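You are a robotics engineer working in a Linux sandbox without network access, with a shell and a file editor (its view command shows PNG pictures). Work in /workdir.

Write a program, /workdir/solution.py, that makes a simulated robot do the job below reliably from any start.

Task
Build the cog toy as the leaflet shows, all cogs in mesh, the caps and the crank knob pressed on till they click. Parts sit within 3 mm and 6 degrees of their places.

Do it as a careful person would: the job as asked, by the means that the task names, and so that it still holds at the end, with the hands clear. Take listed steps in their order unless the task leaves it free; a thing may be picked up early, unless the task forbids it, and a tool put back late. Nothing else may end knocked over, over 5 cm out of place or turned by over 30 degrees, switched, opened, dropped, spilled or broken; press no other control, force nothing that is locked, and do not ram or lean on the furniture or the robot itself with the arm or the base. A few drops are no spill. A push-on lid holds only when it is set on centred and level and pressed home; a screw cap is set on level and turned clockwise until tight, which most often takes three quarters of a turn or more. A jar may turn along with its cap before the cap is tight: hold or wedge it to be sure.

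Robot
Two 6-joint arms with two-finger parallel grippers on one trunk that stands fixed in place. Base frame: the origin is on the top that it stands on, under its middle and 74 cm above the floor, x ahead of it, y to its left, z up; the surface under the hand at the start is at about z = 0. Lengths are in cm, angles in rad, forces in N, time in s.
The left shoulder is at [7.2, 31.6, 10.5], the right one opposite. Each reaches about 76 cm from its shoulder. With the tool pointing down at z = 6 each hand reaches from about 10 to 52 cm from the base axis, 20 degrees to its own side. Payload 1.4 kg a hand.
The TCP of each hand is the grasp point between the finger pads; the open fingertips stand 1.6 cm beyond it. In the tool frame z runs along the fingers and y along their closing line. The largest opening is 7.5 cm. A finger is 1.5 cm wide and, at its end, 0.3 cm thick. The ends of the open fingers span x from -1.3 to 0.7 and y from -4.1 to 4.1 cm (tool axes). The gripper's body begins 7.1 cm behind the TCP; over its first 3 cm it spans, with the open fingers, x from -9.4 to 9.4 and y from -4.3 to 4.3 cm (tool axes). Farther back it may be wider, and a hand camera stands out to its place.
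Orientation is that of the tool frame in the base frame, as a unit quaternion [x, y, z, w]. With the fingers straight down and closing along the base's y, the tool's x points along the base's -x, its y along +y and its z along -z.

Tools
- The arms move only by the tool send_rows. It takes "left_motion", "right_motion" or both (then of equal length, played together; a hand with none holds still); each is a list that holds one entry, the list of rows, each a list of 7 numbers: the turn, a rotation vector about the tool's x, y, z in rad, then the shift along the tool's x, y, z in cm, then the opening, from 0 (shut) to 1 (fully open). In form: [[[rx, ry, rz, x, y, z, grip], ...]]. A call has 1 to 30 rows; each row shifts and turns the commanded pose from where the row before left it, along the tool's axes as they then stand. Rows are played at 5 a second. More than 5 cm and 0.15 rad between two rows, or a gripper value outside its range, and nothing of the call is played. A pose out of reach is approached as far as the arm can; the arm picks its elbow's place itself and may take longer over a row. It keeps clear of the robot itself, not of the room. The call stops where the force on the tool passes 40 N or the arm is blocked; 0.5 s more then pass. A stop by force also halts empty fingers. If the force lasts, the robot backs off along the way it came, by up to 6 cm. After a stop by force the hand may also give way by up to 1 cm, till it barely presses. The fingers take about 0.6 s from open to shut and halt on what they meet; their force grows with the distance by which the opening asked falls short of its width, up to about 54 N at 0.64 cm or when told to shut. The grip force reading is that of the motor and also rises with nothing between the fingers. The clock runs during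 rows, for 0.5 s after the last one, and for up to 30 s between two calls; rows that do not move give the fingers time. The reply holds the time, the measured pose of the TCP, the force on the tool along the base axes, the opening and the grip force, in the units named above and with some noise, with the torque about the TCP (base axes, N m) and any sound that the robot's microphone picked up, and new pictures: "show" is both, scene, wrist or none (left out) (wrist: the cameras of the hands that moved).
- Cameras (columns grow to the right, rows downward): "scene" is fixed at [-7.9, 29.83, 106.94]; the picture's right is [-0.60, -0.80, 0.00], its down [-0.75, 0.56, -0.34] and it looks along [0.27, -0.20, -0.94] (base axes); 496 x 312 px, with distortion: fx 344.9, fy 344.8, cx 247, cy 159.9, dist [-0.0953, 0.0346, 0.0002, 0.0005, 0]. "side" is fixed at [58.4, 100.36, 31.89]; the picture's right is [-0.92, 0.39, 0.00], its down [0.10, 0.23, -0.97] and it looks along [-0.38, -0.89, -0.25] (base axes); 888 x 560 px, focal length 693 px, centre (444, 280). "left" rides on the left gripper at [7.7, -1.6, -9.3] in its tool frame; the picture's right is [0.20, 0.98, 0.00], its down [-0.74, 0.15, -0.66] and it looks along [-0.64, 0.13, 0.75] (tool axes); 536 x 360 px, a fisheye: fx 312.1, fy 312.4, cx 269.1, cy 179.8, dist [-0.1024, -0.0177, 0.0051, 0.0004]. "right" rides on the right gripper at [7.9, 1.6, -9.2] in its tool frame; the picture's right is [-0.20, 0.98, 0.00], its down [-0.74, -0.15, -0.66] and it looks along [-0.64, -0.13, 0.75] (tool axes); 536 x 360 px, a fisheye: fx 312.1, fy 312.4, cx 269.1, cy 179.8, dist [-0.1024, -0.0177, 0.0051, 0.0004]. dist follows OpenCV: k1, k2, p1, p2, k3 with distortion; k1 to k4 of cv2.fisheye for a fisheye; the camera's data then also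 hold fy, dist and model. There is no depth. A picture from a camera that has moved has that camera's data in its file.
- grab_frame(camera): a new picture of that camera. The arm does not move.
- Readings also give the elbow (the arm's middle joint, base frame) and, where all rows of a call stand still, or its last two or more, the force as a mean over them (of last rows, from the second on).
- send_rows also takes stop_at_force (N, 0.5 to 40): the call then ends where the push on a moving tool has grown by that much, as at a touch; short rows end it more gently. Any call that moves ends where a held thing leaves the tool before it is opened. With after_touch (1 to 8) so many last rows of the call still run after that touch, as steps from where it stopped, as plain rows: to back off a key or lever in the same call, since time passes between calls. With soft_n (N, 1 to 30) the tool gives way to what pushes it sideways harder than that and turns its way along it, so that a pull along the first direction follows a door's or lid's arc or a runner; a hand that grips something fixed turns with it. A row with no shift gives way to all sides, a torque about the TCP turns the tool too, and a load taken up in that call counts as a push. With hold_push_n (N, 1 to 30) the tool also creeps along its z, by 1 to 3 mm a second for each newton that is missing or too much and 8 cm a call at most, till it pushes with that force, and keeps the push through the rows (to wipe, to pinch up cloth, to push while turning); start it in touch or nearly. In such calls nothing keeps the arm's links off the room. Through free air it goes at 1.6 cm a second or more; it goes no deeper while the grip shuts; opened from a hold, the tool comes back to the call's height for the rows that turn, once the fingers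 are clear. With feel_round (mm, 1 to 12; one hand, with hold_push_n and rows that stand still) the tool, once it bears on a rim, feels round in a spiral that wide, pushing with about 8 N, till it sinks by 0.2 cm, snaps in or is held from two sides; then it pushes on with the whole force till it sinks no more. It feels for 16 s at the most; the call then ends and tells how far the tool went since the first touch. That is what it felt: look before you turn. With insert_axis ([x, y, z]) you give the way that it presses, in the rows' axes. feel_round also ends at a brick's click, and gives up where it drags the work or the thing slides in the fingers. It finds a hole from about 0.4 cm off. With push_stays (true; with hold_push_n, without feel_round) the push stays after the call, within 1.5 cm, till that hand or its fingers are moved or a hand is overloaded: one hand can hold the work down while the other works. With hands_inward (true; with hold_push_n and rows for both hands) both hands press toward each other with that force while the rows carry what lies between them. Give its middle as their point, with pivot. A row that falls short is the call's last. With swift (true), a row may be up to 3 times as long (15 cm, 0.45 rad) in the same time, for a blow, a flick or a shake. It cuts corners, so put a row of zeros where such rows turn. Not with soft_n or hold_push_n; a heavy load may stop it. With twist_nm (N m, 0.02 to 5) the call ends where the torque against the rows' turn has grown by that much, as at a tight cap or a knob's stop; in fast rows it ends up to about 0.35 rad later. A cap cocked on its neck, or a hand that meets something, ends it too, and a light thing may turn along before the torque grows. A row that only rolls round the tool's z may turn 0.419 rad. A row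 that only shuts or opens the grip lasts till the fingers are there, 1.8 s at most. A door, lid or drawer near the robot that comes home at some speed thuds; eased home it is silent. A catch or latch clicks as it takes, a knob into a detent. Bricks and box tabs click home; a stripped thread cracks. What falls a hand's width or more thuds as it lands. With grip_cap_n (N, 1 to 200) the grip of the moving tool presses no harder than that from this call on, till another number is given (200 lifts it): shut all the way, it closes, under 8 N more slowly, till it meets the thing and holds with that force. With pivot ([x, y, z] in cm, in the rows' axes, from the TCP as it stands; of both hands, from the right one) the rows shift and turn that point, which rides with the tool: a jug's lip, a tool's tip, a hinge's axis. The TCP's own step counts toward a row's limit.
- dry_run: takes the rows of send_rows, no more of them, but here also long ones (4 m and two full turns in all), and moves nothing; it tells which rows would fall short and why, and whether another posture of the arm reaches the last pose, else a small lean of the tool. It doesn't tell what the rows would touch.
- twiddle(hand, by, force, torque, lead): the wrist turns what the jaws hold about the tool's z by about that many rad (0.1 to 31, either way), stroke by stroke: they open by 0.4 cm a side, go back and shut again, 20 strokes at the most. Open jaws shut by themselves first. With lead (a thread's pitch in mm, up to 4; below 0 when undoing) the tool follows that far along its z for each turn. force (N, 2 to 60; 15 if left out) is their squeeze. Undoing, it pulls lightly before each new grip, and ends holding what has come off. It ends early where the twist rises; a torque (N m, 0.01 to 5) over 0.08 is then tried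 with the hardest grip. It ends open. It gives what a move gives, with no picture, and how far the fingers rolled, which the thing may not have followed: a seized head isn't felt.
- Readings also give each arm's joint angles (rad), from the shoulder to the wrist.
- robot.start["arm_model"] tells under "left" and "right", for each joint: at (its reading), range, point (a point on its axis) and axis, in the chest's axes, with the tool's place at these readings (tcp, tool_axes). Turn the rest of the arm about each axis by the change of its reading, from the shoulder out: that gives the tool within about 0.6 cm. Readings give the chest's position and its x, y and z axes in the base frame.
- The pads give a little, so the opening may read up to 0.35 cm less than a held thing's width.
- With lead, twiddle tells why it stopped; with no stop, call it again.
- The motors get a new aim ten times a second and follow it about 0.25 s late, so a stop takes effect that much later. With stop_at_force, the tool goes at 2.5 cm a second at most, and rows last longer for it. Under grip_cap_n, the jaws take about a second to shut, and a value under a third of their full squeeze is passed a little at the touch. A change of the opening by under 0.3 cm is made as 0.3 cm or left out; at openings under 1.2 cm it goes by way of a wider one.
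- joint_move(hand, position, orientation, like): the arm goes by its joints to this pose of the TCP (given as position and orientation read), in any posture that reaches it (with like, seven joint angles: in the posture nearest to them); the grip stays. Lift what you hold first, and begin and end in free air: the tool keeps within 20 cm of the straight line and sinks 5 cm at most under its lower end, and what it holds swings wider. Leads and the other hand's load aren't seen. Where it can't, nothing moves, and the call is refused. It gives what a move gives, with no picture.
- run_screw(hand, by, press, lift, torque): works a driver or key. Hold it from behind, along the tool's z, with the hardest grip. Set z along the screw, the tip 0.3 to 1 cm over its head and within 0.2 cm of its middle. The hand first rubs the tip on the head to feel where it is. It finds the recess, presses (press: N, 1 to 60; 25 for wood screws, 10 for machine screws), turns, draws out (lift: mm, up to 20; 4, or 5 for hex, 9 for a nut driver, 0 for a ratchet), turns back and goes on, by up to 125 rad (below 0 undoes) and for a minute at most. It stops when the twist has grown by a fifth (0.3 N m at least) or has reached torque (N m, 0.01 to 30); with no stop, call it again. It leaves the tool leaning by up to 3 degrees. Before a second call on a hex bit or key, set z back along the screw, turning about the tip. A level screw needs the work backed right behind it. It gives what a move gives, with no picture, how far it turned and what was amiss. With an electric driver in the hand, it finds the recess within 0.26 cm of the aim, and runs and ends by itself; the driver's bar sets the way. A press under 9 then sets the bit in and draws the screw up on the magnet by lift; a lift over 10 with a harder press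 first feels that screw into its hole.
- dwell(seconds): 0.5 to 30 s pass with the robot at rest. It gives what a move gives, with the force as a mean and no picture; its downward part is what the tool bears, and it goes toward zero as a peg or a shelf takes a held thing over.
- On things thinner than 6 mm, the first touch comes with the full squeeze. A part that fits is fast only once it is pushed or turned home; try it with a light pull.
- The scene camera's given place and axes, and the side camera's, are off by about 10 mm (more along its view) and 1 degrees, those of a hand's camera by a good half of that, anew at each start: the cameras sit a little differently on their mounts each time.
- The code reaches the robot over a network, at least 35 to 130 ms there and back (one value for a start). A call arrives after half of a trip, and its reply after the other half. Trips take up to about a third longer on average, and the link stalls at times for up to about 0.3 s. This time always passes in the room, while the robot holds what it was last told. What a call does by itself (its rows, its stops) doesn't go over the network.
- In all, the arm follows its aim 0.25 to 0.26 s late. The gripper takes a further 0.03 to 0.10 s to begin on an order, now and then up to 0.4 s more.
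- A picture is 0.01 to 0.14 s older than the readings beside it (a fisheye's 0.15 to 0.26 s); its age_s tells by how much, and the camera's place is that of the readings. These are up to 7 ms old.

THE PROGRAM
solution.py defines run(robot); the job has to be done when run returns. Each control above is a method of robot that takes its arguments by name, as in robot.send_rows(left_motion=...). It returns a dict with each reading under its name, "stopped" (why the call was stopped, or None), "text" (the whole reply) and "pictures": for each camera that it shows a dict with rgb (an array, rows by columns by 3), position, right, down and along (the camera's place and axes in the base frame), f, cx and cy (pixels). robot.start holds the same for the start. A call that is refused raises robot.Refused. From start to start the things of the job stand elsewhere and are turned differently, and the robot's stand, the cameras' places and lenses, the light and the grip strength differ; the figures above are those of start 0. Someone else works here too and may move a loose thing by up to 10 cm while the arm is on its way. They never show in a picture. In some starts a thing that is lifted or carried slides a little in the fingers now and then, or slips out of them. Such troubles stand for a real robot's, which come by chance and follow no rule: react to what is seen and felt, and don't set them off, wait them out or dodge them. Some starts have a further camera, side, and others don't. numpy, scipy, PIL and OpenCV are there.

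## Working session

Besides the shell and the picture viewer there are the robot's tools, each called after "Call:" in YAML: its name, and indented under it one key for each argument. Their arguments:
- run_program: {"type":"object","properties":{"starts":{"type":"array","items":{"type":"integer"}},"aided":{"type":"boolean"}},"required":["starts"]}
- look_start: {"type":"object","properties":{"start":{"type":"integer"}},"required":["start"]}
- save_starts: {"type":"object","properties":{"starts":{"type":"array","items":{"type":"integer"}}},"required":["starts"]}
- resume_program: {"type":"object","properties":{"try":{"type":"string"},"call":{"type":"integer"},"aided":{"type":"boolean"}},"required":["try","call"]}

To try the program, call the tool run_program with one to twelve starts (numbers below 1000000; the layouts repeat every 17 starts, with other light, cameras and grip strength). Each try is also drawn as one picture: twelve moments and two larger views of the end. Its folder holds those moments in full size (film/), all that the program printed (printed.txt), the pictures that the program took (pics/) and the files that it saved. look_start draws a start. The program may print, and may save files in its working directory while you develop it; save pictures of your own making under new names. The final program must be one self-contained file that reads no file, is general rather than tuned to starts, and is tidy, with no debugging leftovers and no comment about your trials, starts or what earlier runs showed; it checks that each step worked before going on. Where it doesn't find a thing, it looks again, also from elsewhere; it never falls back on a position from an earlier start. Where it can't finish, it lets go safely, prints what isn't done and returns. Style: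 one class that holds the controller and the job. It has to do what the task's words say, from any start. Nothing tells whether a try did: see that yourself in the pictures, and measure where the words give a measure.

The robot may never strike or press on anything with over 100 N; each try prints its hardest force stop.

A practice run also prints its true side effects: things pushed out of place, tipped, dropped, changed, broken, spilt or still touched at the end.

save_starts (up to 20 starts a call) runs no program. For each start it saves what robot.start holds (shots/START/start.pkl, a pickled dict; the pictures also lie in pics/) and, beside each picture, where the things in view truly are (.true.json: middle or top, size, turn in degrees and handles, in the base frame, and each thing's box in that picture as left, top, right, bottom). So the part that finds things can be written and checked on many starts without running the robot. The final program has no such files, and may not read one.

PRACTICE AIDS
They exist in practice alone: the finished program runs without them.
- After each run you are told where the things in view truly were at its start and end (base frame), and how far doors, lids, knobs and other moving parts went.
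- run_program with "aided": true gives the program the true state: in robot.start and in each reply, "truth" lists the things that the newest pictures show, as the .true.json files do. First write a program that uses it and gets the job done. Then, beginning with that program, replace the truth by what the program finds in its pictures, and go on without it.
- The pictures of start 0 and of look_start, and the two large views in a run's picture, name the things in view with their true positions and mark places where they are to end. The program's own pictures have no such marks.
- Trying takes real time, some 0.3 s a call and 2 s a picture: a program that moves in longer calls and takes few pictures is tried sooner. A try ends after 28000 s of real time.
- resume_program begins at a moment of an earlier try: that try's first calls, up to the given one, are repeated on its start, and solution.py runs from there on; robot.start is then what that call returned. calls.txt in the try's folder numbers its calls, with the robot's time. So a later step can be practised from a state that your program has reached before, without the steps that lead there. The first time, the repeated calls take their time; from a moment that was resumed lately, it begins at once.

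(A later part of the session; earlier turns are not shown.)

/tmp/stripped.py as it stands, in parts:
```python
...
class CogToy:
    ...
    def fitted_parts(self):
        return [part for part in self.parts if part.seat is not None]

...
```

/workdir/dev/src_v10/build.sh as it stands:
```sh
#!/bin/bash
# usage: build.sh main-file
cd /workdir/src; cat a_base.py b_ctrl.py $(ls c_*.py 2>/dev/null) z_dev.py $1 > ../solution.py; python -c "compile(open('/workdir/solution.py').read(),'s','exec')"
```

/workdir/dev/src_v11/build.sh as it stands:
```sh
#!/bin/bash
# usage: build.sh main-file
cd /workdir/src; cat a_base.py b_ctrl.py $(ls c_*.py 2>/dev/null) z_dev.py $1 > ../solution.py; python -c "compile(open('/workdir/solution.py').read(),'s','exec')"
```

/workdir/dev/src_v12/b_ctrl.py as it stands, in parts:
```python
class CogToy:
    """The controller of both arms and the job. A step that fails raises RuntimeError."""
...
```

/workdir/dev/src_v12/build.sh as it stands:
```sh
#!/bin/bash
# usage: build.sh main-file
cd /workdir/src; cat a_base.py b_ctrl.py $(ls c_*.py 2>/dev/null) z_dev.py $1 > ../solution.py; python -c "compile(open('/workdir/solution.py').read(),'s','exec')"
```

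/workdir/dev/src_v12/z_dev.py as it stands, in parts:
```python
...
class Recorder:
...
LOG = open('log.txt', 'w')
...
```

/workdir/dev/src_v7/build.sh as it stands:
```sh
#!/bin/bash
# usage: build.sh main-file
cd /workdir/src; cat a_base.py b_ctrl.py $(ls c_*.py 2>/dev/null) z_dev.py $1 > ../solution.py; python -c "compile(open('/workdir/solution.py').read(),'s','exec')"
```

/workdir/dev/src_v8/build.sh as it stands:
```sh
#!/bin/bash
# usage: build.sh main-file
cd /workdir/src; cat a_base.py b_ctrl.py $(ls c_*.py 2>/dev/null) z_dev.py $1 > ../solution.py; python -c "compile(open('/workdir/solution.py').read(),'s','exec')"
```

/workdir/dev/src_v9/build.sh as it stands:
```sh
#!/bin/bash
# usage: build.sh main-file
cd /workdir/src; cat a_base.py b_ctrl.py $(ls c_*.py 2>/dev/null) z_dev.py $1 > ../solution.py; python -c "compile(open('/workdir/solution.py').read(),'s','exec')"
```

```bash
cd /workdir; sed -n 337,672p src/c_2job.py
```

```text
    def measure_held(self, view, part):
        """Measures how a part sits in the fingers. That it has slid or turned there is believed
        only if this fits clearly better."""
        spec, tool = KINDS[part.kind], self.tool(view.hand)
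        axes, centre = np.kron(np.eye(2), tool[:3, :3]), pose(spec.height / 2 * UP)
        steady = np.array([.15, .07, .1, .012, .015 + .05 * part.odd, .05 * bool(spec.teeth)])
        slid = [moved(part.pose @ centre, axes @ (x, 0, z, 0, turn, 0)) @ inv(centre)
                for x, z in ((0, 0), (.35, 0), (-.35, 0), (0, .35), (0, .7), (0, -.35))
                for turn in (0, .25, -.25, .5, -.5)]
        starts = [(tool @ part.gripped, 0, ()), (part.pose, 0, ()), (part.pose, 0, (6, 3)),
                  (part.pose, 3, (20, 12, 6, 3))] + [(frame, 1, ()) for frame in slid]
        best, region = Record(score=.45, pose=part.pose), shows(view, spec.colour)
        for frame, slack, coarse in starts:
            spread = steady + np.array([.1, 0, .1, 0, .05, 0]) * slack
            found = fit(view, self.models[part.kind], frame, axes * spread ** 2 @ axes.T, coarse,
                        (4, 2.5, 1.5, 1.2), region)
            if found:
                change = gap(found.pose @ centre, tool @ part.gripped @ centre) * (1, 1, 1, 2, 2, 1)
                found.score = found.support - (.08 + 3 / found.count) * bool(slack) - .06 * norm(change)
                found.slack = slack  #dbg
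                best = found if found.score > best.score else best
        self.log('  held', round(best.score, 2), getattr(best, 'slack', None), getattr(best, 'count', 0), gap(best.pose, part.pose) @ axes)  #dbg
        part.pose, part.in_hand = best.pose, inv(tool) @ best.pose
        return best  #dbg

    def let_go(self, hand, rise, **options):
        """Opens the fingers and goes straight up, once more if the arm was still wound up."""
        hand.held = None
        self.set_grip(hand, hand.opening + 1.1)
        goal = raised(self.tool(hand), rise)
        try:
            self.glide(hand, goal, **options)
            if goal[2, 3] - self.tool(hand)[2, 3] > .7:
                self.glide(hand, goal, **options)
        except RuntimeError:
            self.back_off()

    def put_down(self, part, plan):
        """Sets a held part on the table, if the picture shows the spot still free."""
        hand = plan.hand
        self.travel(hand, raised(plan.goal, HOVER) @ plan.take, below=HOVER, still=3, show='wrist')
        view = self.look(hand)
        self.measure_held(view, part)
        self.register([view])
        ground, goal = self.heights(), plan.goal @ inv(part.in_hand)
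        if not np.isfinite(self.effort(hand, goal[None], HOVER, ground, hand.opening + 1, part)[0]):
            raise RuntimeError(f'there is no room to put the {part.kind} down')
        self.close_in(hand, goal, (.7,), 1)
        self.sink(hand, self.tool(hand)[2, 3] - goal[2, 3] + .2)
        lean = np.round(slant(-plan.goal) / (np.pi / 2)) * np.pi / 2
        part.pose = resting(part.kind, middle_of(part.kind, part.pose) * (1, 1, 0), heading(part.pose), lean)
        part.odd = part.balked = False
        self.let_go(hand, HOVER)
        if KINDS[part.kind].teeth and posture(part.pose) == 'lying':
            self.forget(part)

    def find_pin(self):
        """Reads anew where the red cog has its pin, as a dropped part or a finger may turn it."""
        cog = next(part for part in self.fitted_parts() if part.kind == 'red cog')
        cog.votes, self.jostled = cog.votes.clip(-.2), False
        for view in self.views_of((self.board.pose @ cog.seat)[:3, 3] + DISC * UP, 4, 0):
            self.locate_board(view)
            self.log('  pin', np.sort(cog.votes)[-3:], heading(cog.seat) / DEG)  #dbg
            if np.sort(cog.votes)[-2] < -1.3:
                break

    def line_up(self, part, step, hand, height, twist):
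        """Looks at the held part and the board together, and brings it right over its peg."""
        view = self.look(hand)
        self.measure_held(view, part)
        board = self.locate_board(view)
        if board is None:
            self.find_board(list(self.views_of(self.board.pose[:3, 3], 3)))
            raise RuntimeError('the board was not where it had been')
        seats = board @ self.seats(step)
        seat = seats[(seats[:, :3, 0] @ part.pose[:3, 0]).argmax()]
        if step.kind in MATES:
            seat = seat @ about('z', twist * 2 * np.pi / KINDS[step.kind].teeth)
        else:
            seat = seat @ about('z', wrap(heading(part.pose) - heading(seat)))
        if norm(gap(seat, part.pose)[:2]) > 2.5:
            raise RuntimeError(f'the peg for the {step.kind} was not where it had been')
        goal = seat @ inv(part.in_hand)
        end = self.span(step)[1]
        if not np.isfinite(self.effort(hand, raised(goal, end)[None], height - end, self.heights(),
                                       hand.opening + 1)[0]):
            raise RuntimeError(f'the {step.kind} can not be put on as it is held')
        self.close_in(hand, goal, (height + .6, height + .3), .09)
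        return seat

    def press_home(self, part, hand, seat, top):
        """Presses a cap or the knob on till it clicks, once it has found its peg."""
        def on_peg():
            return part.pose[2, 3] < seat[2, 3] + top - .6
        clicks = self.clicks
        self.sink(hand, part.pose[2, 3] - seat[2, 3] + .35)
        if not on_peg():
            self.feel(hand)
            self.log('  felt', gap(part.pose, seat)[:3])  #dbg
        if self.clicks == clicks and on_peg():
            self.press(hand, 33 if part.stiff else 28)
            part.stiff = True
            if part.kind == 'knob' and self.clicks <= clicks:
                self.jostled = True
                raise RuntimeError('the knob did not click')

    def slide_on(self, part, step, hand, seat, top):
        """Slides a spacer or a cog down its axle; tells whether it got there."""
        def above():
            return part.pose[2, 3] - seat[2, 3]
        if self.sink(hand, above() - top + 1.1) > .65:
            self.feel(hand)
            self.log('  felt', gap(part.pose, seat)[:3])  #dbg
            if above() > top - .6:
                return False
        if step.kind in MATES and above() > .7 and self.sink(hand, above() - .3) > .55:
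            return False
        end = self.span(step)[1]
        if above() > end:
            self.sink(hand, above() - end + .1)
        return above() < end + .55

    def bring_home(self, part, step, hand, seat):
        """Takes a part down its peg; tells whether it got there. A click settles that, and a
        spacer or a cog that slips from the fingers on the way may well have."""
        clicks, top = self.clicks, self.span(step)[0]
        try:
            if step.kind not in PRESSED:
                return self.slide_on(part, step, hand, seat, top)
            self.press_home(part, hand, seat, top)
        except RuntimeError:
            if self.clicks <= clicks if step.kind in PRESSED else hand.held:
                raise
            if not hand.held:
                self.parts.append(part)
            return True
        return self.clicks > clicks

    def put_on(self, part, step, plan):
        """Puts a held part on its peg; a click or a picture tells that it sits at its place."""
        hand, top = plan.hand, self.span(step)[0]
        hover = raised(plan.goal, top + 1 - self.span(step)[1]) @ plan.take
        self.travel(hand, raised(hover, .6), below=top + 1.6 - self.span(step)[1], still=1)
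        for twist in (0, 0, .25, -.25, .5):
            self.glide(hand, hover, still=2, show='wrist')
            seat = self.line_up(part, step, hand, top, twist)
            hover = raised(seat, top + 1) @ inv(part.in_hand)
            if self.bring_home(part, step, hand, seat):
                break
            self.glide(hand, raised(self.tool(hand), hover[2, 3] + .6 - self.tool(hand)[2, 3]))
        else:
            part.balked = True
            raise RuntimeError(f'the {step.kind} does not go on')
        part.seat = self.seats(step)[0]
        part.seat = part.seat @ about('z', heading(part.pose) - heading(self.board.pose @ part.seat))
        if step.kind in PRESSED:
            self.let_go(hand, HOVER)
            return
        self.let_go(hand, hover[2, 3] + .6 - self.tool(hand)[2, 3], still=3, show='wrist')
        if not self.sits(self.look(hand), part) and not any(
                self.sits(view, part) for view in self.views_of((self.board.pose @ part.seat)[:3, 3], 3)):
            part.pose, part.seat = self.board.pose @ part.seat, None
            self.forget(part)
            raise RuntimeError(f'the {step.kind} does not sit at its place')

    def sits(self, view, part):
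        board = self.locate_board(view)
        found = board is not None and self.fit_seated(view, part, board, .3)
        self.log('  check', found and (round(found.support, 2), found.count, gap(found.pose, board @ part.seat)))  #dbg
        return bool(found) and found.support > .45 and norm(gap(found.pose, board @ part.seat)[:3]) < .3

    # ------------------------------------------------------------ the job

    def count_loose(self, kind):
        return sum(part.kind == kind for part in self.loose_parts())

    def fell_into_place(self, step, views):
        """Whether a lost spacer or cog has dropped down its own axle; then it counts as put on."""
        seat = self.seats(step)[0]
        seen, shown = self.evidence(step.kind, self.board.pose @ seat, views)
        self.log('  seat', seen, shown)  #dbg
        if step.kind in PRESSED or shown.sum() < .6 * seen.sum() + .1:
            return False
        part = self.add_part(step.kind, self.board.pose @ seat, seat)
        if any(self.sits(views[index], part) for index in np.argsort(-shown)[:3]):
            return True
        self.parts.pop()
        return False

    def lookouts(self, lost, everywhere):
        """Sets of views, taken as they are asked for: of where these parts were last seen, of the
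        board if that is near and, if need be, of the whole table."""
        board = self.board.pose[:3, 3]
        for part in lost:
            spot = middle_of(part.kind, part.pose) * (1, 1, 0)
            views = list(self.views_of(spot, 3))
            yield views
            if norm(spot - board) < 20:
                yield views + list(self.views_of(board, 4))
        if everywhere:
            for hand in sorted(self.hands, key=lambda hand: -self.tool(hand)[1, 3] * hand.side):
                self.park(self.hands[1 - hand.index])
                yield [self.develop(view) for view in self.sweep(hand)]
            yield list(self.views_of(board, 5))

    def follow_board(self, views):
        """Brings the board's place up to date, if some of these views show much of it from close by."""
        top = apply(self.board.pose, grid(np.arange(-14, 15, 2), np.arange(-7, 8, 2)) + BOARD.height * UP)
        shares = [np.mean(lookup(view.clear, pixels_of(view, top))
                          & (norm(top - view.camera[:3, 3], axis=1) < 32)) for view in views]
        good = [views[index] for index in np.argsort(shares)[::-1][:3] if shares[index] > .45]
        self.log('  follow', np.array(shares))  #dbg
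        if all(self.locate_board(view) is None for view in good) and len(good) > 1:
            with suppress(RuntimeError):
                self.find_board(views)

    def search(self, step):
        """Looks for a part of a step's kind till one turns up. As a find may be a mistake, every
        third search goes on to the end."""
        lost = sorted((part for part in self.lost if part.kind == step.kind), key=lambda part: -part.looks)
        self.lost = [part for part in self.lost if part.kind != step.kind]
        self.searches += 1
        known = self.count_loose(step.kind)
        for views in self.lookouts(lost[:2], not known):
            self.follow_board(views)
            if views and self.fell_into_place(step, views):
                return
            self.register(views, step.kind)
            if step.kind == 'knob':
                self.trace_knob(views, 1.35)
            if self.count_loose(step.kind) > known and self.searches % 3:
                return
        if step.kind == 'knob' and not self.count_loose('knob'):
            self.trace_knob(views, 1)
        if not self.count_loose(step.kind):
            raise RuntimeError(f'no {step.kind} is in sight')

    def back_off(self):
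        """After a trouble, takes a hand that is down among the things straight up."""
        for hand in self.hands:
            ground = self.heights()
            for _ in range(3):
                room = self.room(hand, hand.angles, ground, hand.opening, hand.held)
                if room > 1 or self.tool(hand)[2, 3] > TRANSIT:
                    break
                try:
                    self.glide(hand, raised(self.tool(hand), 2))
                except RuntimeError:
                    break

    def advance(self, step):
        """Makes one move toward the end of a step."""
        held = next((hand.held for hand in self.hands if hand.held), None)
        missed = any(part.kind == step.kind for part in self.lost)
        wanted = needed(step.kind, len(self.fitted_parts())) if missed else 1
        if not held and self.count_loose(step.kind) < wanted:
            self.log('== search', step.kind)  #dbg
            self.search(step)
            return
        if held and step.kind == 'knob' and self.jostled:
            self.find_pin()
            return
        part, plan = (held, self.route(held, step)) if held else self.choose(step)
        self.log('==', step.kind, step.axle, 'held' if held else 'free', part and (part.pose[:3, 3], posture(part.pose), round(plan.cost, 1)), *((plan.hand.name, 'board' if plan.on_board else plan.goal[:3, 3], 'open', round(float(plan.opening), 1), 'lean', round(float((part.pose @ plan.take)[2, 1]), 2), 'tilts', round(float(slant(part.pose @ plan.take) / DEG)), round(float(slant(plan.goal @ plan.take) / DEG))) if plan and np.isfinite(plan.cost) else ()))  #dbg
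        if held and not np.isfinite(plan.cost):
            raise RuntimeError(f'there is nowhere to put the {step.kind}')
        if not held and (not np.isfinite(plan.cost)
                         or self.setbacks(plan.hand, part.pose @ plan.take[None]) > 2 * SETBACK):
            self.rake(part)
            return
        plan.hand.tried.append((plan.goal if held else part.pose) @ plan.take)
        if not held:
            self.pick(part, plan)
        elif plan.on_board:
            self.put_on(part, step, plan)
        else:
            self.put_down(part, plan)
        plan.hand.tried.pop()

    def build(self):
        """Works through the leaflet's steps."""
        while len(self.fitted_parts()) < len(STEPS):
            done, began, troubles = len(self.fitted_parts()), self.reply['time'], []
            self.parts = [part for part in self.parts if not part.odd or needed(part.kind, done)
                          or part.seat is not None]
            self.searches, self.jostled = 0, False
            for hand in self.hands:
                hand.tried = []
            for _ in range(MOVES):
                self.robot.checkpoint(self)  #dbg
                try:
                    self.advance(STEPS[done])
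                except (RuntimeError, self.robot.Refused) as trouble:
                    self.log('TROUBLE', trouble)  #dbg
                    troubles.append(str(trouble))
                    self.back_off()
                if len(self.fitted_parts()) > done or self.reply['time'] > began + PATIENCE:
                    break
            if len(self.fitted_parts()) == done:
                raise RuntimeError(troubles[-1] if troubles else 'no move helped')

    def set_aside(self, hand):
        """Sets down what a hand holds: on a bare spot or, failing that, right where it is."""
        part, ground = hand.held, self.heights()
        spots = self.free_spots(part, ground)
        goals = np.concatenate([self.rests(part, spots, how) for how in POSTURES]).reshape(1, -1, 4, 4)
        for _ in range(5):
            plan = hand.held and self.plans(part, goals, HOVER, ground, False)[0]
            if plan and np.isfinite(plan.cost):
                hand.tried.append(plan.goal @ plan.take)
                with suppress(RuntimeError):
                    self.put_down(part, plan)
        if hand.held:
            self.sink(hand, self.room(hand, hand.angles, ground, hand.opening, part))
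            self.let_go(hand, HOVER)

    def finish(self):
        """Leaves both hands empty and out of the way."""
        for hand in sorted(self.hands, key=lambda hand: not hand.held):
            try:
                if hand.held:
                    self.set_aside(hand)
                self.park(hand)
            except (RuntimeError, self.robot.Refused) as trouble:
                print(f'The {hand.name} hand stays where it is, because {trouble}.')

    def run(self):
        try:
            self.get_bearings()
            self.build()
        except (RuntimeError, self.robot.Refused) as trouble:
            missing = [f'{step.kind} at axle {step.axle + 1}' for step in STEPS[len(self.fitted_parts()):]]
            print(f'Stopped because {trouble}. Not put on: {", ".join(missing)}.')
        else:
            print('The cog toy is built.')
        self.finish()
```

```bash
cd /workdir; sed -n 78,264p src/c_1look.py
```

```text
    # ------------------------------------------------------------ the board

    def toy(self, without=None):
        """The board's solids with those of the parts on it, in the board's frame."""
        return self.models['board'] + [body for part in self.fitted_parts() if part is not without
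                                       for body in placed(self.models[part.kind], part.seat)]

    def carried(self, without=None):
        return [(self.models[hand.held.kind], hand.held.pose) for hand in self.hands
                if hand.held and hand.held is not without]

    def fit_slab(self, view, guess, covariance, widths):
        """Fits the board's outline to where the table ends."""
        toy, region = self.toy(), ~shows(view, 'table') * (1 - .5 * ~shows(view, 'wood'))
        return fit(view, toy[:1], guess, covariance, widths, (), region,
                   [(toy[1:], guess)] + self.carried())

    def fit_toy(self, view, guess, covariance, widths=(6, 3)):
        """Fits the board with all that is on it, starting from a guess and from its outline."""
        outline = self.fit_slab(view, guess, covariance, widths)
        fits = [fit(view, self.toy(), start, covariance, fine=(6, 4, 2.5, 1.5, 1.2), others=self.carried())
                for start in [guess] + ([outline.pose] if outline else [])]
        return max(filter(None, fits), key=lambda found: found.support, default=None)

    def find_board(self, views):
        """Finds the board anew and calibrates the arms on it, from rough to fine."""
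        def pattern(x, y):
            out = np.maximum(np.abs(x) - BOARD.length / 2, np.abs(y) - BOARD.width / 2)
            return out < 0, (out > 0) & (out < 3)
        colours = {'wood'} | {KINDS[part.kind].colour for part in self.fitted_parts()} - {'white', 'black'}
        layers = [from_above(views, 1.5, *colours), from_above(views, 1.5, 'table')]
        score, frame = best_rectangle(layers, pattern, np.arange(0, 180, 4) * DEG)
        if score < 1.05:
            raise RuntimeError('the board is not in sight')
        board, earlier = Record(pose=frame), self.sightings
        inner = apply(frame, np.c_[board_outline() * .8, np.full(len(board_outline()), BOARD.height)])
        cover = [lookup(shows(view, *colours), pixels_of(view, inner)).mean() for view in views]
        good = [views[i] for i in np.argsort(cover)[::-1] if cover[i] > .12]
        for widths, slack in (((45, 30, 20, 12, 8, 5, 3), 20), ((20, 12, 8, 5, 3), 8)):
            self.sightings = list(earlier)
            for view in good:
                noise = loose(slack / 10, slack / 200) + view_noise(view, board.pose, slack)
                found = self.fit_slab(view, board.pose, noise, widths)
                if found and found.support > .7 and found.count > 30:
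                    self.note(view, found, board, found.pose)
                    self.calibrate(2 * (slack > 10), views)
            self.calibrate(4, views)
        turns = [board.pose, board.pose @ about('z', np.pi)]
        fits = [[self.fit_toy(view, guess, view_noise(view, guess, 4)) for view in good] for guess in turns]
        better = np.argmax([sum(found.support for found in row if found) for row in fits])
        board.pose, self.sightings = turns[better], list(earlier)
        for view, found in zip(good, fits[better]):
            if found and found.support > .5 and found.count > 40:
                self.note(view, found, board, found.pose)
        if len(self.sightings) < len(earlier) + 2:
            raise RuntimeError('the board could not be measured')
        self.calibrate(4, views)
        self.board = board

    def fit_seated(self, view, part, board, lift=0.):
        """Fits a part at its seat on the board, free to turn and to sit somewhat higher."""
        spec = KINDS[part.kind]
        return fit(view, self.models[part.kind], board @ part.seat,
                   loose(.05, .1 * bool(spec.teeth), .03 + lift), (10, 6, 3),
                   region=shows(view, spec.colour), others=[(self.toy(part), board)] + self.carried())

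    def locate_board(self, view):
        """Where this view has the board, after reading how its cogs are turned. None if it is
        not where it was."""
        guess = self.board.pose
        noise = loose(.15, .01) + view_noise(view, guess, 2)
        found = self.fit_toy(view, guess, noise, (12, 6, 3))
        if not found:
            return None
        cogs = [part for part in self.fitted_parts() if KINDS[part.kind].teeth]
        for part in cogs:
            cog = self.fit_seated(view, part, found.pose)
            if cog and cog.support > .6 and cog.count > 40:
                turn = heading(inv(found.pose @ part.seat) @ cog.pose)
                self.log('   ', part.kind, 'turned', round(turn / DEG, 1), round(cog.support, 2), cog.count)  #dbg
                part.seat = part.seat @ about('z', turn) @ self.best_twin(view, part, cog.pose)
        if cogs:
            found = fit(view, self.toy(), found.pose, noise, others=self.carried()) or found
        self.log('  board', round(found.support, 2), found.count, gap(found.pose, guess), np.sqrt(np.diag(found.spread))[:3])  #dbg
        if found.support < .55:
            return None
        if norm(gap(found.pose, guess) * (1, 1, 0, 0, 0, 12)) > .7:
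            self.board = Record(pose=pose(found.pose[:3, 3] * (1, 1, 0), heading(found.pose) * UP))
        self.note(view, found, self.board, found.pose)
        seen = inv(view.camera) @ found.pose
        self.calibrate(1, [view])
        return view.camera @ seen

    # ------------------------------------------------------------ the loose parts

    def fitted_parts(self):
        return [part for part in self.parts if part.seat is not None]

    def loose_parts(self):
        return [part for part in self.parts if part.seat is None
                and all(part is not hand.held for hand in self.hands)]

    def add_part(self, kind, frame, seat=None):
        mark = Record(pose=pose(middle_of(kind, frame) * (1, 1, 0), heading(frame) * UP))
        self.parts.append(Record(kind=kind, pose=frame, odd=False, looks=0., votes=np.zeros(len(twins(kind))),
                                 mark=mark, seat=seat, in_hand=None, gripped=None, taken=None, width=None,
                                 balked=False, stiff=False))
        return self.parts[-1]

    def forget(self, part):
        self.parts = [other for other in self.parts if other is not part]
        self.lost.append(part)
        self.jostled = True

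    def fit_part(self, view, kind, guess, odd, shift=.6):
        """Fits a part that rests flat or, if it is odd, anyhow above the table. Its colour leads
        there, except for the knob on the board, which is of the same wood."""
        turn = .15 * bool(KINDS[kind].teeth) if abs(guess[2, 2]) > .9 else .4
        noise = loose(shift, turn, .7 * odd, .25 * odd) + view_noise(view, guess, 1.5)
        scale = view.lens['f'] / norm(gap(guess, view.camera)[:3])
        coarse = [width for width in (14, 10, 7) if width < .8 * scale] + [5, 3]
        if kind == 'knob' and lowest_of(kind, guess) > 1:
            middle, steps = middle_of(kind, guess), np.linspace(-2, 2, 11)
            near = (pose(middle + shift * grid(steps, steps))[:, None] @ about('z', steps[::2] / 10)
                    @ pose(-middle) @ guess).reshape(-1, 4, 4)
            guess, coarse = near[contrast(view, kind, near, .05 + 1.5 / scale).argmax()], ()
        found = fit(view, self.models[kind], guess, noise, coarse, (4, 2.5, 1.5, 1.2)[bool(coarse):],
                    shows(view, KINDS[kind].colour), [(self.toy(), self.board.pose)] + self.carried())
        if not found or odd and lowest_of(kind, found.pose) < -.4:
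            return None
        found.odd = odd
        return found

    def on_bare_board(self, eye, ray):
        """Whether a ray meets the board before anything that is on it."""
        toy, into = self.toy(), inv(self.board.pose)
        slab, rest = (first_hit(shape, apply(into, eye[None])[0], ray[None] @ into[:3, :3].T)[0]
                      for shape in (toy[:1], toy[1:]))
        return slab < rest

    def blobs(self, view, kind, anywhere):
        """The rays toward patches of a part's colour and size; unless it may be anywhere, only
        toward those that have the bare table round them."""
        spec, eye = KINDS[kind], view.camera[:3, 3]
        patch, rims = np.uint8(shows(view, spec.colour)), drum(self.models[kind][0], .1 if anywhere else .7)
        taken = [self.board.pose @ part.seat for part in self.fitted_parts() if part.kind == kind]
        for frame in taken + [hand.held.pose for hand in self.hands if hand.held and hand.held.kind == kind]:
            cv2.fillConvexPoly(patch, cv2.convexHull(np.int32(pixels_of(view, apply(frame, rims)))), 0)
        patch = cv2.morphologyEx(patch, cv2.MORPH_OPEN, cv2.getStructuringElement(cv2.MORPH_CROSS, (3, 3)))
        for outline in cv2.findContours(patch, cv2.RETR_EXTERNAL, cv2.CHAIN_APPROX_NONE)[0]:
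            hull = cv2.convexHull(outline)
            size = cv2.moments(hull)
            if size['m00'] < 25:
                continue
            centre = np.array([size['m10'], size['m01']]) / size['m00']
            rays = unproject(view.lens, hull[:, 0]) @ view.camera[:3, :3].T
            if rays[:, 2].max() > -.25:
                continue
            ray = unit(np.r_[cv2.minEnclosingCircle(np.float32(-100 * rays[:, :2] / rays[:, 2:]))[0], -100])
            spot = eye + ray * (.8 - eye[2]) / ray[2]
            thick = DISC if spec.teeth else min(spec.height, 2.5)
            area = size['m00'] * (norm(spot - eye) / view.lens['f']) ** 2
            expected = np.pi * spec.radius ** 2 * -ray[2] + 2 * spec.radius * thick * norm(ray[:2])
            filled = shows(view, spec.colour)[cv2.fillConvexPoly(0 * patch, hull, 1) > 0].mean()
            around = outline[:, 0] + 5 * unit(outline[:, 0] - centre)
            alone = (lookup(view.clear, around).mean() > .85
                     and lookup(shows(view, 'table'), around).mean() > .6)
            sized = .35 < area / expected < 2.6 and filled > (.8 if kind == 'knob' else .45)
            if not (sized and height_at(self.furniture < .5, spot) and (alone or anywhere)):
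                continue
            if kind != 'knob' or not self.on_bare_board(eye, ray):
                yield ray

    def evidence(self, kind, frame, views):
        """For each view, how much of a part at this pose would be in sight, and how much of it
        shows in its colour."""
        spec, things = KINDS[kind], [(self.toy(), self.board.pose)] + self.carried()
        rims = drum(self.models[kind][0])
        points, shares = apply(frame, rims.mean(0) + (rims - rims.mean(0)) * (.7, .7, .3)), []
        for view in views:
            labels = lookup(view.labels, pixels_of(view, points))
            if labels.any():
                labels = labels * in_sight(points, view.camera[:3, 3], things)
            shares.append([np.mean(labels > 0), np.mean(labels == COLOURS.index(spec.colour))])
        return np.array(shares).T

    def identify(self, view, kind, ray, witnesses):
```

```bash
cd /workdir; python - <<'E'
import cv2,numpy as np
d='runs/046_start7004/pics/'
names=['123_right','131_right','143_right','149_left','151_left']
ims=[]
for n in names:
    im=cv2.imread(d+n+'.png');cv2.putText(im,n,(4,18),0,.6,(0,255,255));ims.append(im)
ims.append(0*ims[0])
cv2.imwrite('v/a.png',np.vstack([np.hstack(ims[i:i+3]) for i in range(0,6,3)]))
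E
awk '$1>=100 && $1<=142' runs/046_start7004/calls.txt | tr '\n' ';'; cat runs/046_start7004/pics/143_right.json
```

```text
100 137.0 s send_rows;101 137.1 s dry_run;102 139.7 s send_rows;103 141.1 s send_rows;104 142.1 s send_rows;105 143.1 s send_rows;106 144.6 s send_rows;107 144.7 s dry_run;108 148.1 s send_rows;109 149.5 s send_rows;110 150.6 s send_rows;111 151.6 s send_rows;112 152.6 s send_rows;113 153.6 s send_rows;114 155.5 s send_rows;115 156.5 s send_rows;116 170.1 s send_rows;117 171.4 s send_rows;118 172.4 s send_rows;119 174.6 s send_rows;120 174.8 s dry_run;121 180.0 s send_rows;122 181.2 s send_rows;123 181.3 s dry_run;124 184.6 s send_rows;125 184.8 s dry_run;126 188.6 s send_rows;127 190.0 s send_rows;128 190.1 s dry_run;129 196.2 s send_rows;130 197.7 s send_rows;131 198.6 s send_rows;132 199.6 s send_rows;133 201.2 s send_rows;134 201.3 s dry_run;135 204.1 s send_rows;136 205.5 s send_rows;137 206.6 s send_rows;138 207.6 s send_rows;139 209.6 s send_rows;140 212.2 s send_rows;141 213.1 s send_rows;142 215.3 s send_rows;{"position": [28.15, 4.24, 14.38], "right": [-0.6544, 0.7517, 0.0826], "down": [0.3925, 0.2443, 0.8867], "along": [0.6463, 0.6126, -0.4549], "f": 312.1, "cx": 269.1, "cy": 179.8, "fy": 312.4, "dist": [-0.1024, -0.0177, 0.0051, 0.0004], "model": "fisheye", "age_s": 0.221}
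```

View /workdir/v/a.png

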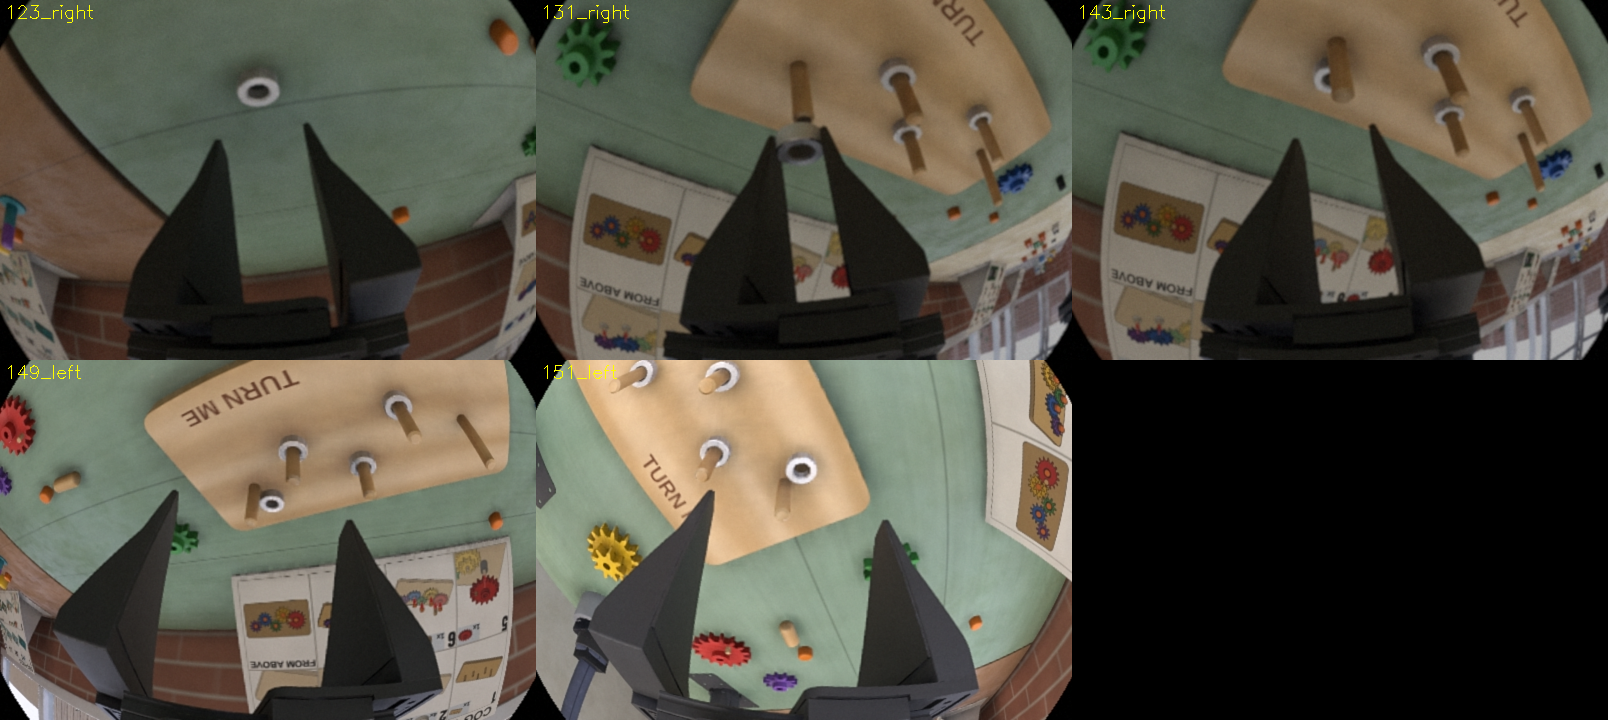

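```bash
cd /workdir; cat > src/m_short.py <<'E'


class Enough(Exception):
    pass


def run(robot):
    job = CogToy(Recorder(robot))
    real = job.advance
    def advance(step):
        if len(job.fitted_parts()) >= 4:
            raise Enough
        real(step)
    job.advance = advance
    with suppress(Enough):
        job.run()
    LOG.flush()
    print('; '.join(line.strip().replace('TROUBLE ', '')[:60] for line in open('log.txt') if 'TROUBLE' in line)[:500])
E
src/build.sh m_short.py; sed -n 300,366p src/b_ctrl.py; grep -n "^def fit" -A75 src/a_base.py
```

```text
            raise RuntimeError('there is no clear way')
        stopped = self.play_rows(hand, forward(hand.foot, best.path), **options)
        if stopped:
            raise RuntimeError(stopped)
        hand.trail = [*best.path[::-1], *hand.trail][:14]

    def glide(self, hand, goal, stride=1., **options):
        """Goes to a pose along a straight line."""
        here = self.tool(hand)
        step = gap(goal, here)
        count = int(max(norm(step[:3]) / stride, norm(step[3:]) / .1)) + 1
        poses = moved(here, np.outer(np.arange(1, count + 1) / count, step))
        angles = self.angles_for(hand, poses, hand.play)
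        if self.leeway(hand, angles).min() < -8 * DEG:
            raise RuntimeError('a pose is out of reach')
        angles = angles.clip(hand.limits[0] + .01, hand.limits[1] - .01)
        stopped = self.play_rows(hand, forward(hand.foot, angles), **{'still': 1, **options})
        miss = gap(self.tool(hand), goal)  #dbg
        self.log('  glide', step[:3], 'miss', miss[:3], miss[3:] / DEG, 'F', self.reply[hand.name + '_force'])  #dbg
        if stopped:
            raise RuntimeError(stopped)

    def close_in(self, hand, goal, heights, within):
        """Comes down to a pose by these heights, working off what friction leaves it aside."""
        for height in heights:
            self.glide(hand, raised(goal, height))
        for _ in range(3):
            miss = gap(self.tool(hand), goal)
            if norm(miss[:2]) < within:
                break
            self.glide(hand, raised(goal, min(miss[2], heights[-1])))

    def sink(self, hand, depth):
        """Lowers the hand gently and tells how far it fell short; then it barely presses."""
        goal = raised(self.tool(hand), -depth)
        self.glide(hand, goal, .3, still=2)
        short = self.tool(hand)[2, 3] - goal[2, 3]
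        if short > .55:
            self.glide(hand, raised(self.tool(hand), short - .35))
        return short

    def feel(self, hand):
        """Feels for the hole in a spiral, pushing lightly straight down."""
        down = [float(each) for each in -self.tool(hand)[2, :3]]
        self.play_rows(hand, still=5, hold_push_n=6, feel_round=5, insert_axis=down)

    def press(self, hand, limit):
        """Pushes down ever harder till there is a click or the force passes a limit, and eases off."""
        clicks, wound = self.clicks, 0.
        while self.clicks == clicks and wound < limit / 3 and self.reply[hand.name + '_force'][2] < limit:
            goal = raised(self.tool(hand), -1.2 if wound else -2.2)
            self.glide(hand, goal, .4, still=2)
            wound += max(self.tool(hand)[2, 3] - goal[2, 3], .1)
        self.glide(hand, raised(self.tool(hand), max(wound - .35, 0)))

    def set_grip(self, hand, opening):
        hand.grip = float(np.clip(opening / FULL_OPENING, 0, 1))
        self.play_rows(hand, still=1)

    def park(self, hand):
        """Folds an arm away from the other one, as far as the wall allows."""
        goals = np.array([self.stance(hand, bearing, 17, tilt=10) for bearing in (-45, -20, 5)])
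        free = self.room(hand, self.angles_for(hand, goals), self.furniture, FULL_OPENING) > 0
        goal = goals[free.argmax()]
        if norm(gap(goal, self.tool(hand))[:3]) > 4:
            self.travel(hand, goal)

577:def fit(view, shape, frame, covariance, coarse=(), fine=(2.5, 1.5, 1.2), region=None, others=()):
578-    """Fits a model to a picture: with the coarse widths its silhouette to a region, then with
579-    the fine ones all its edges to the colours. None where too little of it is in sight."""
580-    prior, guess = np.eye(7) / .3 ** 2, frame
581-    prior[:6, :6] = inv(covariance + 1e-10 * np.eye(6))
582-    if len(coarse):
583-        region = cv2.GaussianBlur(region.astype(np.float32) * 60, (0, 0), 1)
584-    bias, edges, seen_at = 0., None, None
585-    for count, width in enumerate((*coarse, *fine)):
586-        rough = count < len(coarse)
587-        if edges is None or norm(gap(frame, seen_at) * (1, 1, 1, 5, 5, 5)) > .3:
588-            edges, seen_at = visible_edges(shape, frame, view.camera[:3, 3], others), frame
589-        points, tangents, outward = (vectors @ frame[:3, :3].T for vectors in edges[:3])
590-        around = pixels_of(view, points + frame[:3, 3] + .01 * np.eye(4)[:, None, 1:])
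591-        pixels, slopes = around[0], (around[1:] - around[0]).transpose(1, 2, 0) / .01
592-        normals = unit((slopes @ tangents[..., None])[:, ::-1, 0] * (1, -1))
593-        pull = (normals[..., None] * slopes).sum(1)
594-        sign = np.where((pull * outward).sum(1) < 0, -1, 1)[:, None]
595-        use = lookup(view.clear, pixels) & (edges[3] | (not rough))
596-        if use.sum() < 12:
597-            return None
598-        normals, pull, points = (normals * sign)[use], (pull * sign)[use], points[use]
599-        offset, strength = find_edges(region if rough else view.rgb, pixels[use], normals, width)
600-        rows = np.c_[pull, np.cross(points, pull), edges[3][use]]
601-        trust = np.minimum(strength / 12, 1) * min(1, 80 / use.sum()) / (1.5 if rough else .5) ** 2
602-        offset = offset - bias * rows[:, 6]
603-        state, step = np.r_[gap(frame, guess), bias], np.zeros(7)
604-        for scale in (width, width / 2, max(width / 4, .4)):
605-            weight = trust / (1 + ((offset - rows @ step) / scale) ** 2)
606-            normal, gradient = rows.T * weight @ rows, rows.T @ (weight * offset)
607-            step = np.linalg.solve(normal + prior, gradient - prior @ state)
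608-        frame, bias = moved(frame, step[:6]), bias + step[6]
609-    left = offset - rows @ step
610-    agree = (np.abs(left) < (2 if rough else .8)) * np.minimum(strength / 6, 1)
611-    # What the picture alone says of the pose, as an offset from the result and its covariance.
612-    alone = inv(normal + np.diag(np.array([3, 3, 3, .3, .3, .3, .3]) ** -2.))
613-    return Record(pose=frame, support=agree.mean(), count=int(use.sum()), share=use.mean(),
614-                  spread=inv(normal + prior)[:6, :6], pixels=pixels[use], agree=agree,  #dbg
615-                  offset=(alone @ (gradient - normal @ step))[:6], covariance=alone[:6, :6])
616-
617-
618-def from_above(views, height, *colours):
619-    """A map, in cells twice the usual size, of how often a spot showed these colours."""
620-    x, y = np.indices(np.array(MAP_SIZE) // 2)[::-1] * 2 * CELL + MAP_CORNER[:, None, None]
621-    spots = np.dstack([x, y, np.full(x.shape, height)])
622-    votes, looks = 0. * x, .2
623-    for view in views:
624-        pixels = pixels_of(view, spots)
625-        weight = lookup(view.clear, pixels) * (40 / norm(spots - view.camera[:3, 3], axis=2)) ** 2
626-        votes, looks = votes + weight * lookup(shows(view, *colours), pixels), looks + weight
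627-    return votes / looks
628-
629-
630-def best_rectangle(layers, pattern, headings):
631-    """The score and the pose at which a pattern, one mask of x and y for each layer of such a
632-    map, covers most of them."""
633-    x, y = np.meshgrid(*[np.arange(-24, 24.1, 2 * CELL)] * 2)
634-    results = []
635-    for angle in headings:
636-        cos, sin = np.cos(angle), np.sin(angle)
637-        masks = pattern(cos * x + sin * y, cos * y - sin * x)
638-        score = sum(cv2.filter2D(np.float32(layer), -1, np.float32(mask / mask.sum()),
639-                                 borderType=cv2.BORDER_CONSTANT) for layer, mask in zip(layers, masks))
640-        _, top, _, where = cv2.minMaxLoc(score)
641-        results.append((top, *where, angle))
642-    top, *cell, angle = max(results)
643-    return top, pose((*(MAP_CORNER + 2 * CELL * np.array(cell)), 0), angle * UP)
644-
645-
646-def stamp(ground, points, top):
647-    """Raises a map of heights to this top within the hull of these points."""
648-    hull = cv2.convexHull(np.int32((points[:, :2] - MAP_CORNER) / CELL + .5))
649-    patch = cv2.fillConvexPoly(np.zeros(MAP_SIZE, np.uint8), hull, 1)
650-    np.maximum(ground, top, out=ground, where=patch > 0)
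651-
652-
```

Call:
run_program:
  starts: [7004]
  aided: true

```text
start 7004: the program crashed; ended at 56 s after 44 calls; force stops 0; side effects: none; picture: runs/047_start7004/film.png
truly, at the start (base frame, cm): cog board middle [30.8, 21.1, 3.7], turned -82.0 degrees; red cog middle [16.3, -11.4, 1.1], turned 36.0 degrees; tall spacer middle [19.4, 59.5, 1.2], turned 150.0 degrees; yellow cog middle [13.2, 9.7, 1.4], turned 172.0 degrees; short spacer middle [49.7, 50.8, 0.5], turned -96.0 degrees; green cog middle [41.3, -0.9, 1.1], turned 9.0 degrees; short spacer middle [16.8, 18.0, 0.5], turned 142.0 degrees; blue cog middle [28.6, 45.5, 1.1], turned -111.0 degrees; short spacer middle [4.2, 8.7, 0.5], turned 146.0 degrees; purple cog middle [20.7, -23.9, 1.1], turned 122.0 degrees; short spacer middle [31.1, -30.2, 0.5], turned 15.0 degrees; axle cap middle [35.7, 58.7, 0.8], turned 93.0 degrees; axle cap middle [47.1, 38.9, 0.8], turned -16.0 degrees; axle cap middle [39.9, 46.3, 0.8], turned 10.0 degrees; axle cap middle [53.4, -18.2, 0.8], turned 172.0 degrees; axle cap middle [28.0, -14.8, 0.8], turned 52.0 degrees
truly, at the end (base frame, cm): cog board middle [30.8, 21.1, 3.7], turned -82.0 degrees; red cog middle [16.3, -11.4, 1.1], turned 36.0 degrees; tall spacer middle [19.4, 59.5, 1.2], turned 150.0 degrees; yellow cog middle [13.2, 9.7, 1.4], turned 172.0 degrees; short spacer middle [49.7, 50.8, 0.5], turned -96.0 degrees; green cog middle [41.3, -0.9, 1.1], turned 9.0 degrees; short spacer middle [16.8, 18.0, 0.5], turned 142.0 degrees; blue cog middle [28.6, 45.5, 1.1], turned -111.0 degrees; short spacer middle [4.2, 8.7, 0.5], turned 146.0 degrees; purple cog middle [20.7, -23.9, 1.1], turned 122.0 degrees;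 short spacer middle [31.1, -30.2, 0.5], turned 15.0 degrees; axle cap middle [35.7, 58.7, 0.8], turned 93.0 degrees; axle cap middle [47.1, 38.9, 0.8], turned -16.0 degrees; axle cap middle [39.9, 46.3, 0.8], turned 10.0 degrees; axle cap middle [53.4, -18.2, 0.8], turned 172.0 degrees; axle cap middle [28.0, -14.8, 0.8], turned 52.0 degrees
Traceback (most recent call last):
  File "solution.py", line 2259, in run
    job.run()
    ~~~~~~~^^
  File "solution.py", line 2189, in run
    self.build()
    ~~~~~~~~~~^^
  File "solution.py", line 2149, in build
    self.robot.checkpoint(self)  #dbg
    ~~~~~~~~~~~~~~~~~~~~~^^^^^^
  File "solution.py", line 2219, in checkpoint
    _pickle.dump({k: v for k, v in vars(job).items() if k not in ('robot', 'models', 'furniture', 'reply')}, f)
    ~~~~~~~~~~~~^^^^^^^^^^^^^^^^^^^^^^^^^^^^^^^^^^^^^^^^^^^^^^^^^^^^^^^^^^^^^^^^^^^^^^^^^^^^^^^^^^^^^^^^^^^^^^^
AttributeError: Can't get local object 'run.<locals>.advance'
```

```bash
cd /workdir; cat > src/m_short.py <<'E'


class Enough(Exception):
    pass


def run(robot):
    real = CogToy.advance
    def advance(self, step):
        if len(self.fitted_parts()) >= 4:
            raise Enough
        real(self, step)
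    CogToy.advance = advance
    with suppress(Enough):
        CogToy(Recorder(robot)).run()
    LOG.flush()
    print('; '.join(line.strip().replace('TROUBLE ', '')[:60] for line in open('log.txt') if 'TROUBLE' in line)[:500])
E
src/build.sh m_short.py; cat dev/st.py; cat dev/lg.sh
```

```text
from replay import *
from show import *
import itertools,time
load(globals())
def state(run,call):
    job=CogToy(Record(start=decode(next(entries(run))[2]),calls=call,Refused=Refused))
    vars(job).update(pickle.load(open(f'{folder(run)}/state_{call}.pkl','rb')));job.furniture=job.map_furniture();return job
def view_at(job,run,call,last={}):
    for i,(n,a,r) in enumerate(itertools.islice(entries(run),call+1)):
        if isinstance(r,dict) and 'left_position' in r and i>job.robot.calls:
            job.take_readings(decode(r) if i==call else r)
    job.robot.calls=call
    hand=[h for h in job.hands if h.name in job.reply['pictures']][0];return job.look(hand)
#!/bin/bash
# lg.sh run from to [exclude]
awk -v a=$2 -v b=$3 '$1>=a && $1<=b' /workdir/runs/$1/log.txt | grep -v "${4:-turned}" | sed 's/np.float..//g; s/array//g; s/the commanded pose is now the measured one//; /REPLY {.stops so far/d; s/  */ /g; s/((/(/g' | cut -c1-${5:-200}
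```

Call:
run_program:
  starts: [7004]
  aided: true

```text
start 7004: the program ran to its end; ended at 190 s after 123 calls; force stops 0; side effects: none; picture: runs/048_start7004/film.png
truly, at the start (base frame, cm): cog board middle [30.8, 21.1, 3.7], turned -82.0 degrees; red cog middle [16.3, -11.4, 1.1], turned 36.0 degrees; tall spacer middle [19.4, 59.5, 1.2], turned 150.0 degrees; yellow cog middle [13.2, 9.7, 1.4], turned 172.0 degrees; short spacer middle [49.7, 50.8, 0.5], turned -96.0 degrees; green cog middle [41.3, -0.9, 1.1], turned 9.0 degrees; short spacer middle [16.8, 18.0, 0.5], turned 142.0 degrees; blue cog middle [28.6, 45.5, 1.1], turned -111.0 degrees; short spacer middle [4.2, 8.7, 0.5], turned 146.0 degrees; purple cog middle [20.7, -23.9, 1.1], turned 122.0 degrees; short spacer middle [31.1, -30.2, 0.5], turned 15.0 degrees; axle cap middle [35.7, 58.7, 0.8], turned 93.0 degrees; axle cap middle [47.1, 38.9, 0.8], turned -16.0 degrees; axle cap middle [39.9, 46.3, 0.8], turned 10.0 degrees; axle cap middle [53.4, -18.2, 0.8], turned 172.0 degrees; axle cap middle [28.0, -14.8, 0.8], turned 52.0 degrees
truly, at the end (base frame, cm): cog board middle [30.8, 21.1, 3.7], turned -82.0 degrees; red cog middle [16.3, -11.4, 1.1], turned 36.0 degrees; tall spacer middle [19.4, 59.5, 1.2], turned 150.0 degrees; yellow cog middle [13.2, 9.7, 1.4], turned 172.0 degrees; short spacer middle [31.2, 15.9, 2.5], turned 25.0 degrees; green cog middle [41.3, -0.9, 1.1], turned 9.0 degrees; short spacer middle [28.7, 24.2, 2.5], turned 150.0 degrees; blue cog middle [28.6, 45.5, 1.1], turned -111.0 degrees; short spacer middle [33.8, 20.9, 2.5], turned 135.0 degrees; purple cog middle [20.7, -23.9, 1.1], turned 122.0 degrees;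 short spacer middle [34.7, 11.7, 2.5], turned 70.0 degrees; axle cap middle [35.7, 58.7, 0.8], turned 93.0 degrees; axle cap middle [47.1, 38.9, 0.8], turned -16.0 degrees; axle cap middle [39.9, 46.3, 0.8], turned 10.0 degrees; axle cap middle [53.4, -18.2, 0.8], turned 172.0 degrees; axle cap middle [28.0, -14.8, 0.8], turned 52.0 degrees
```

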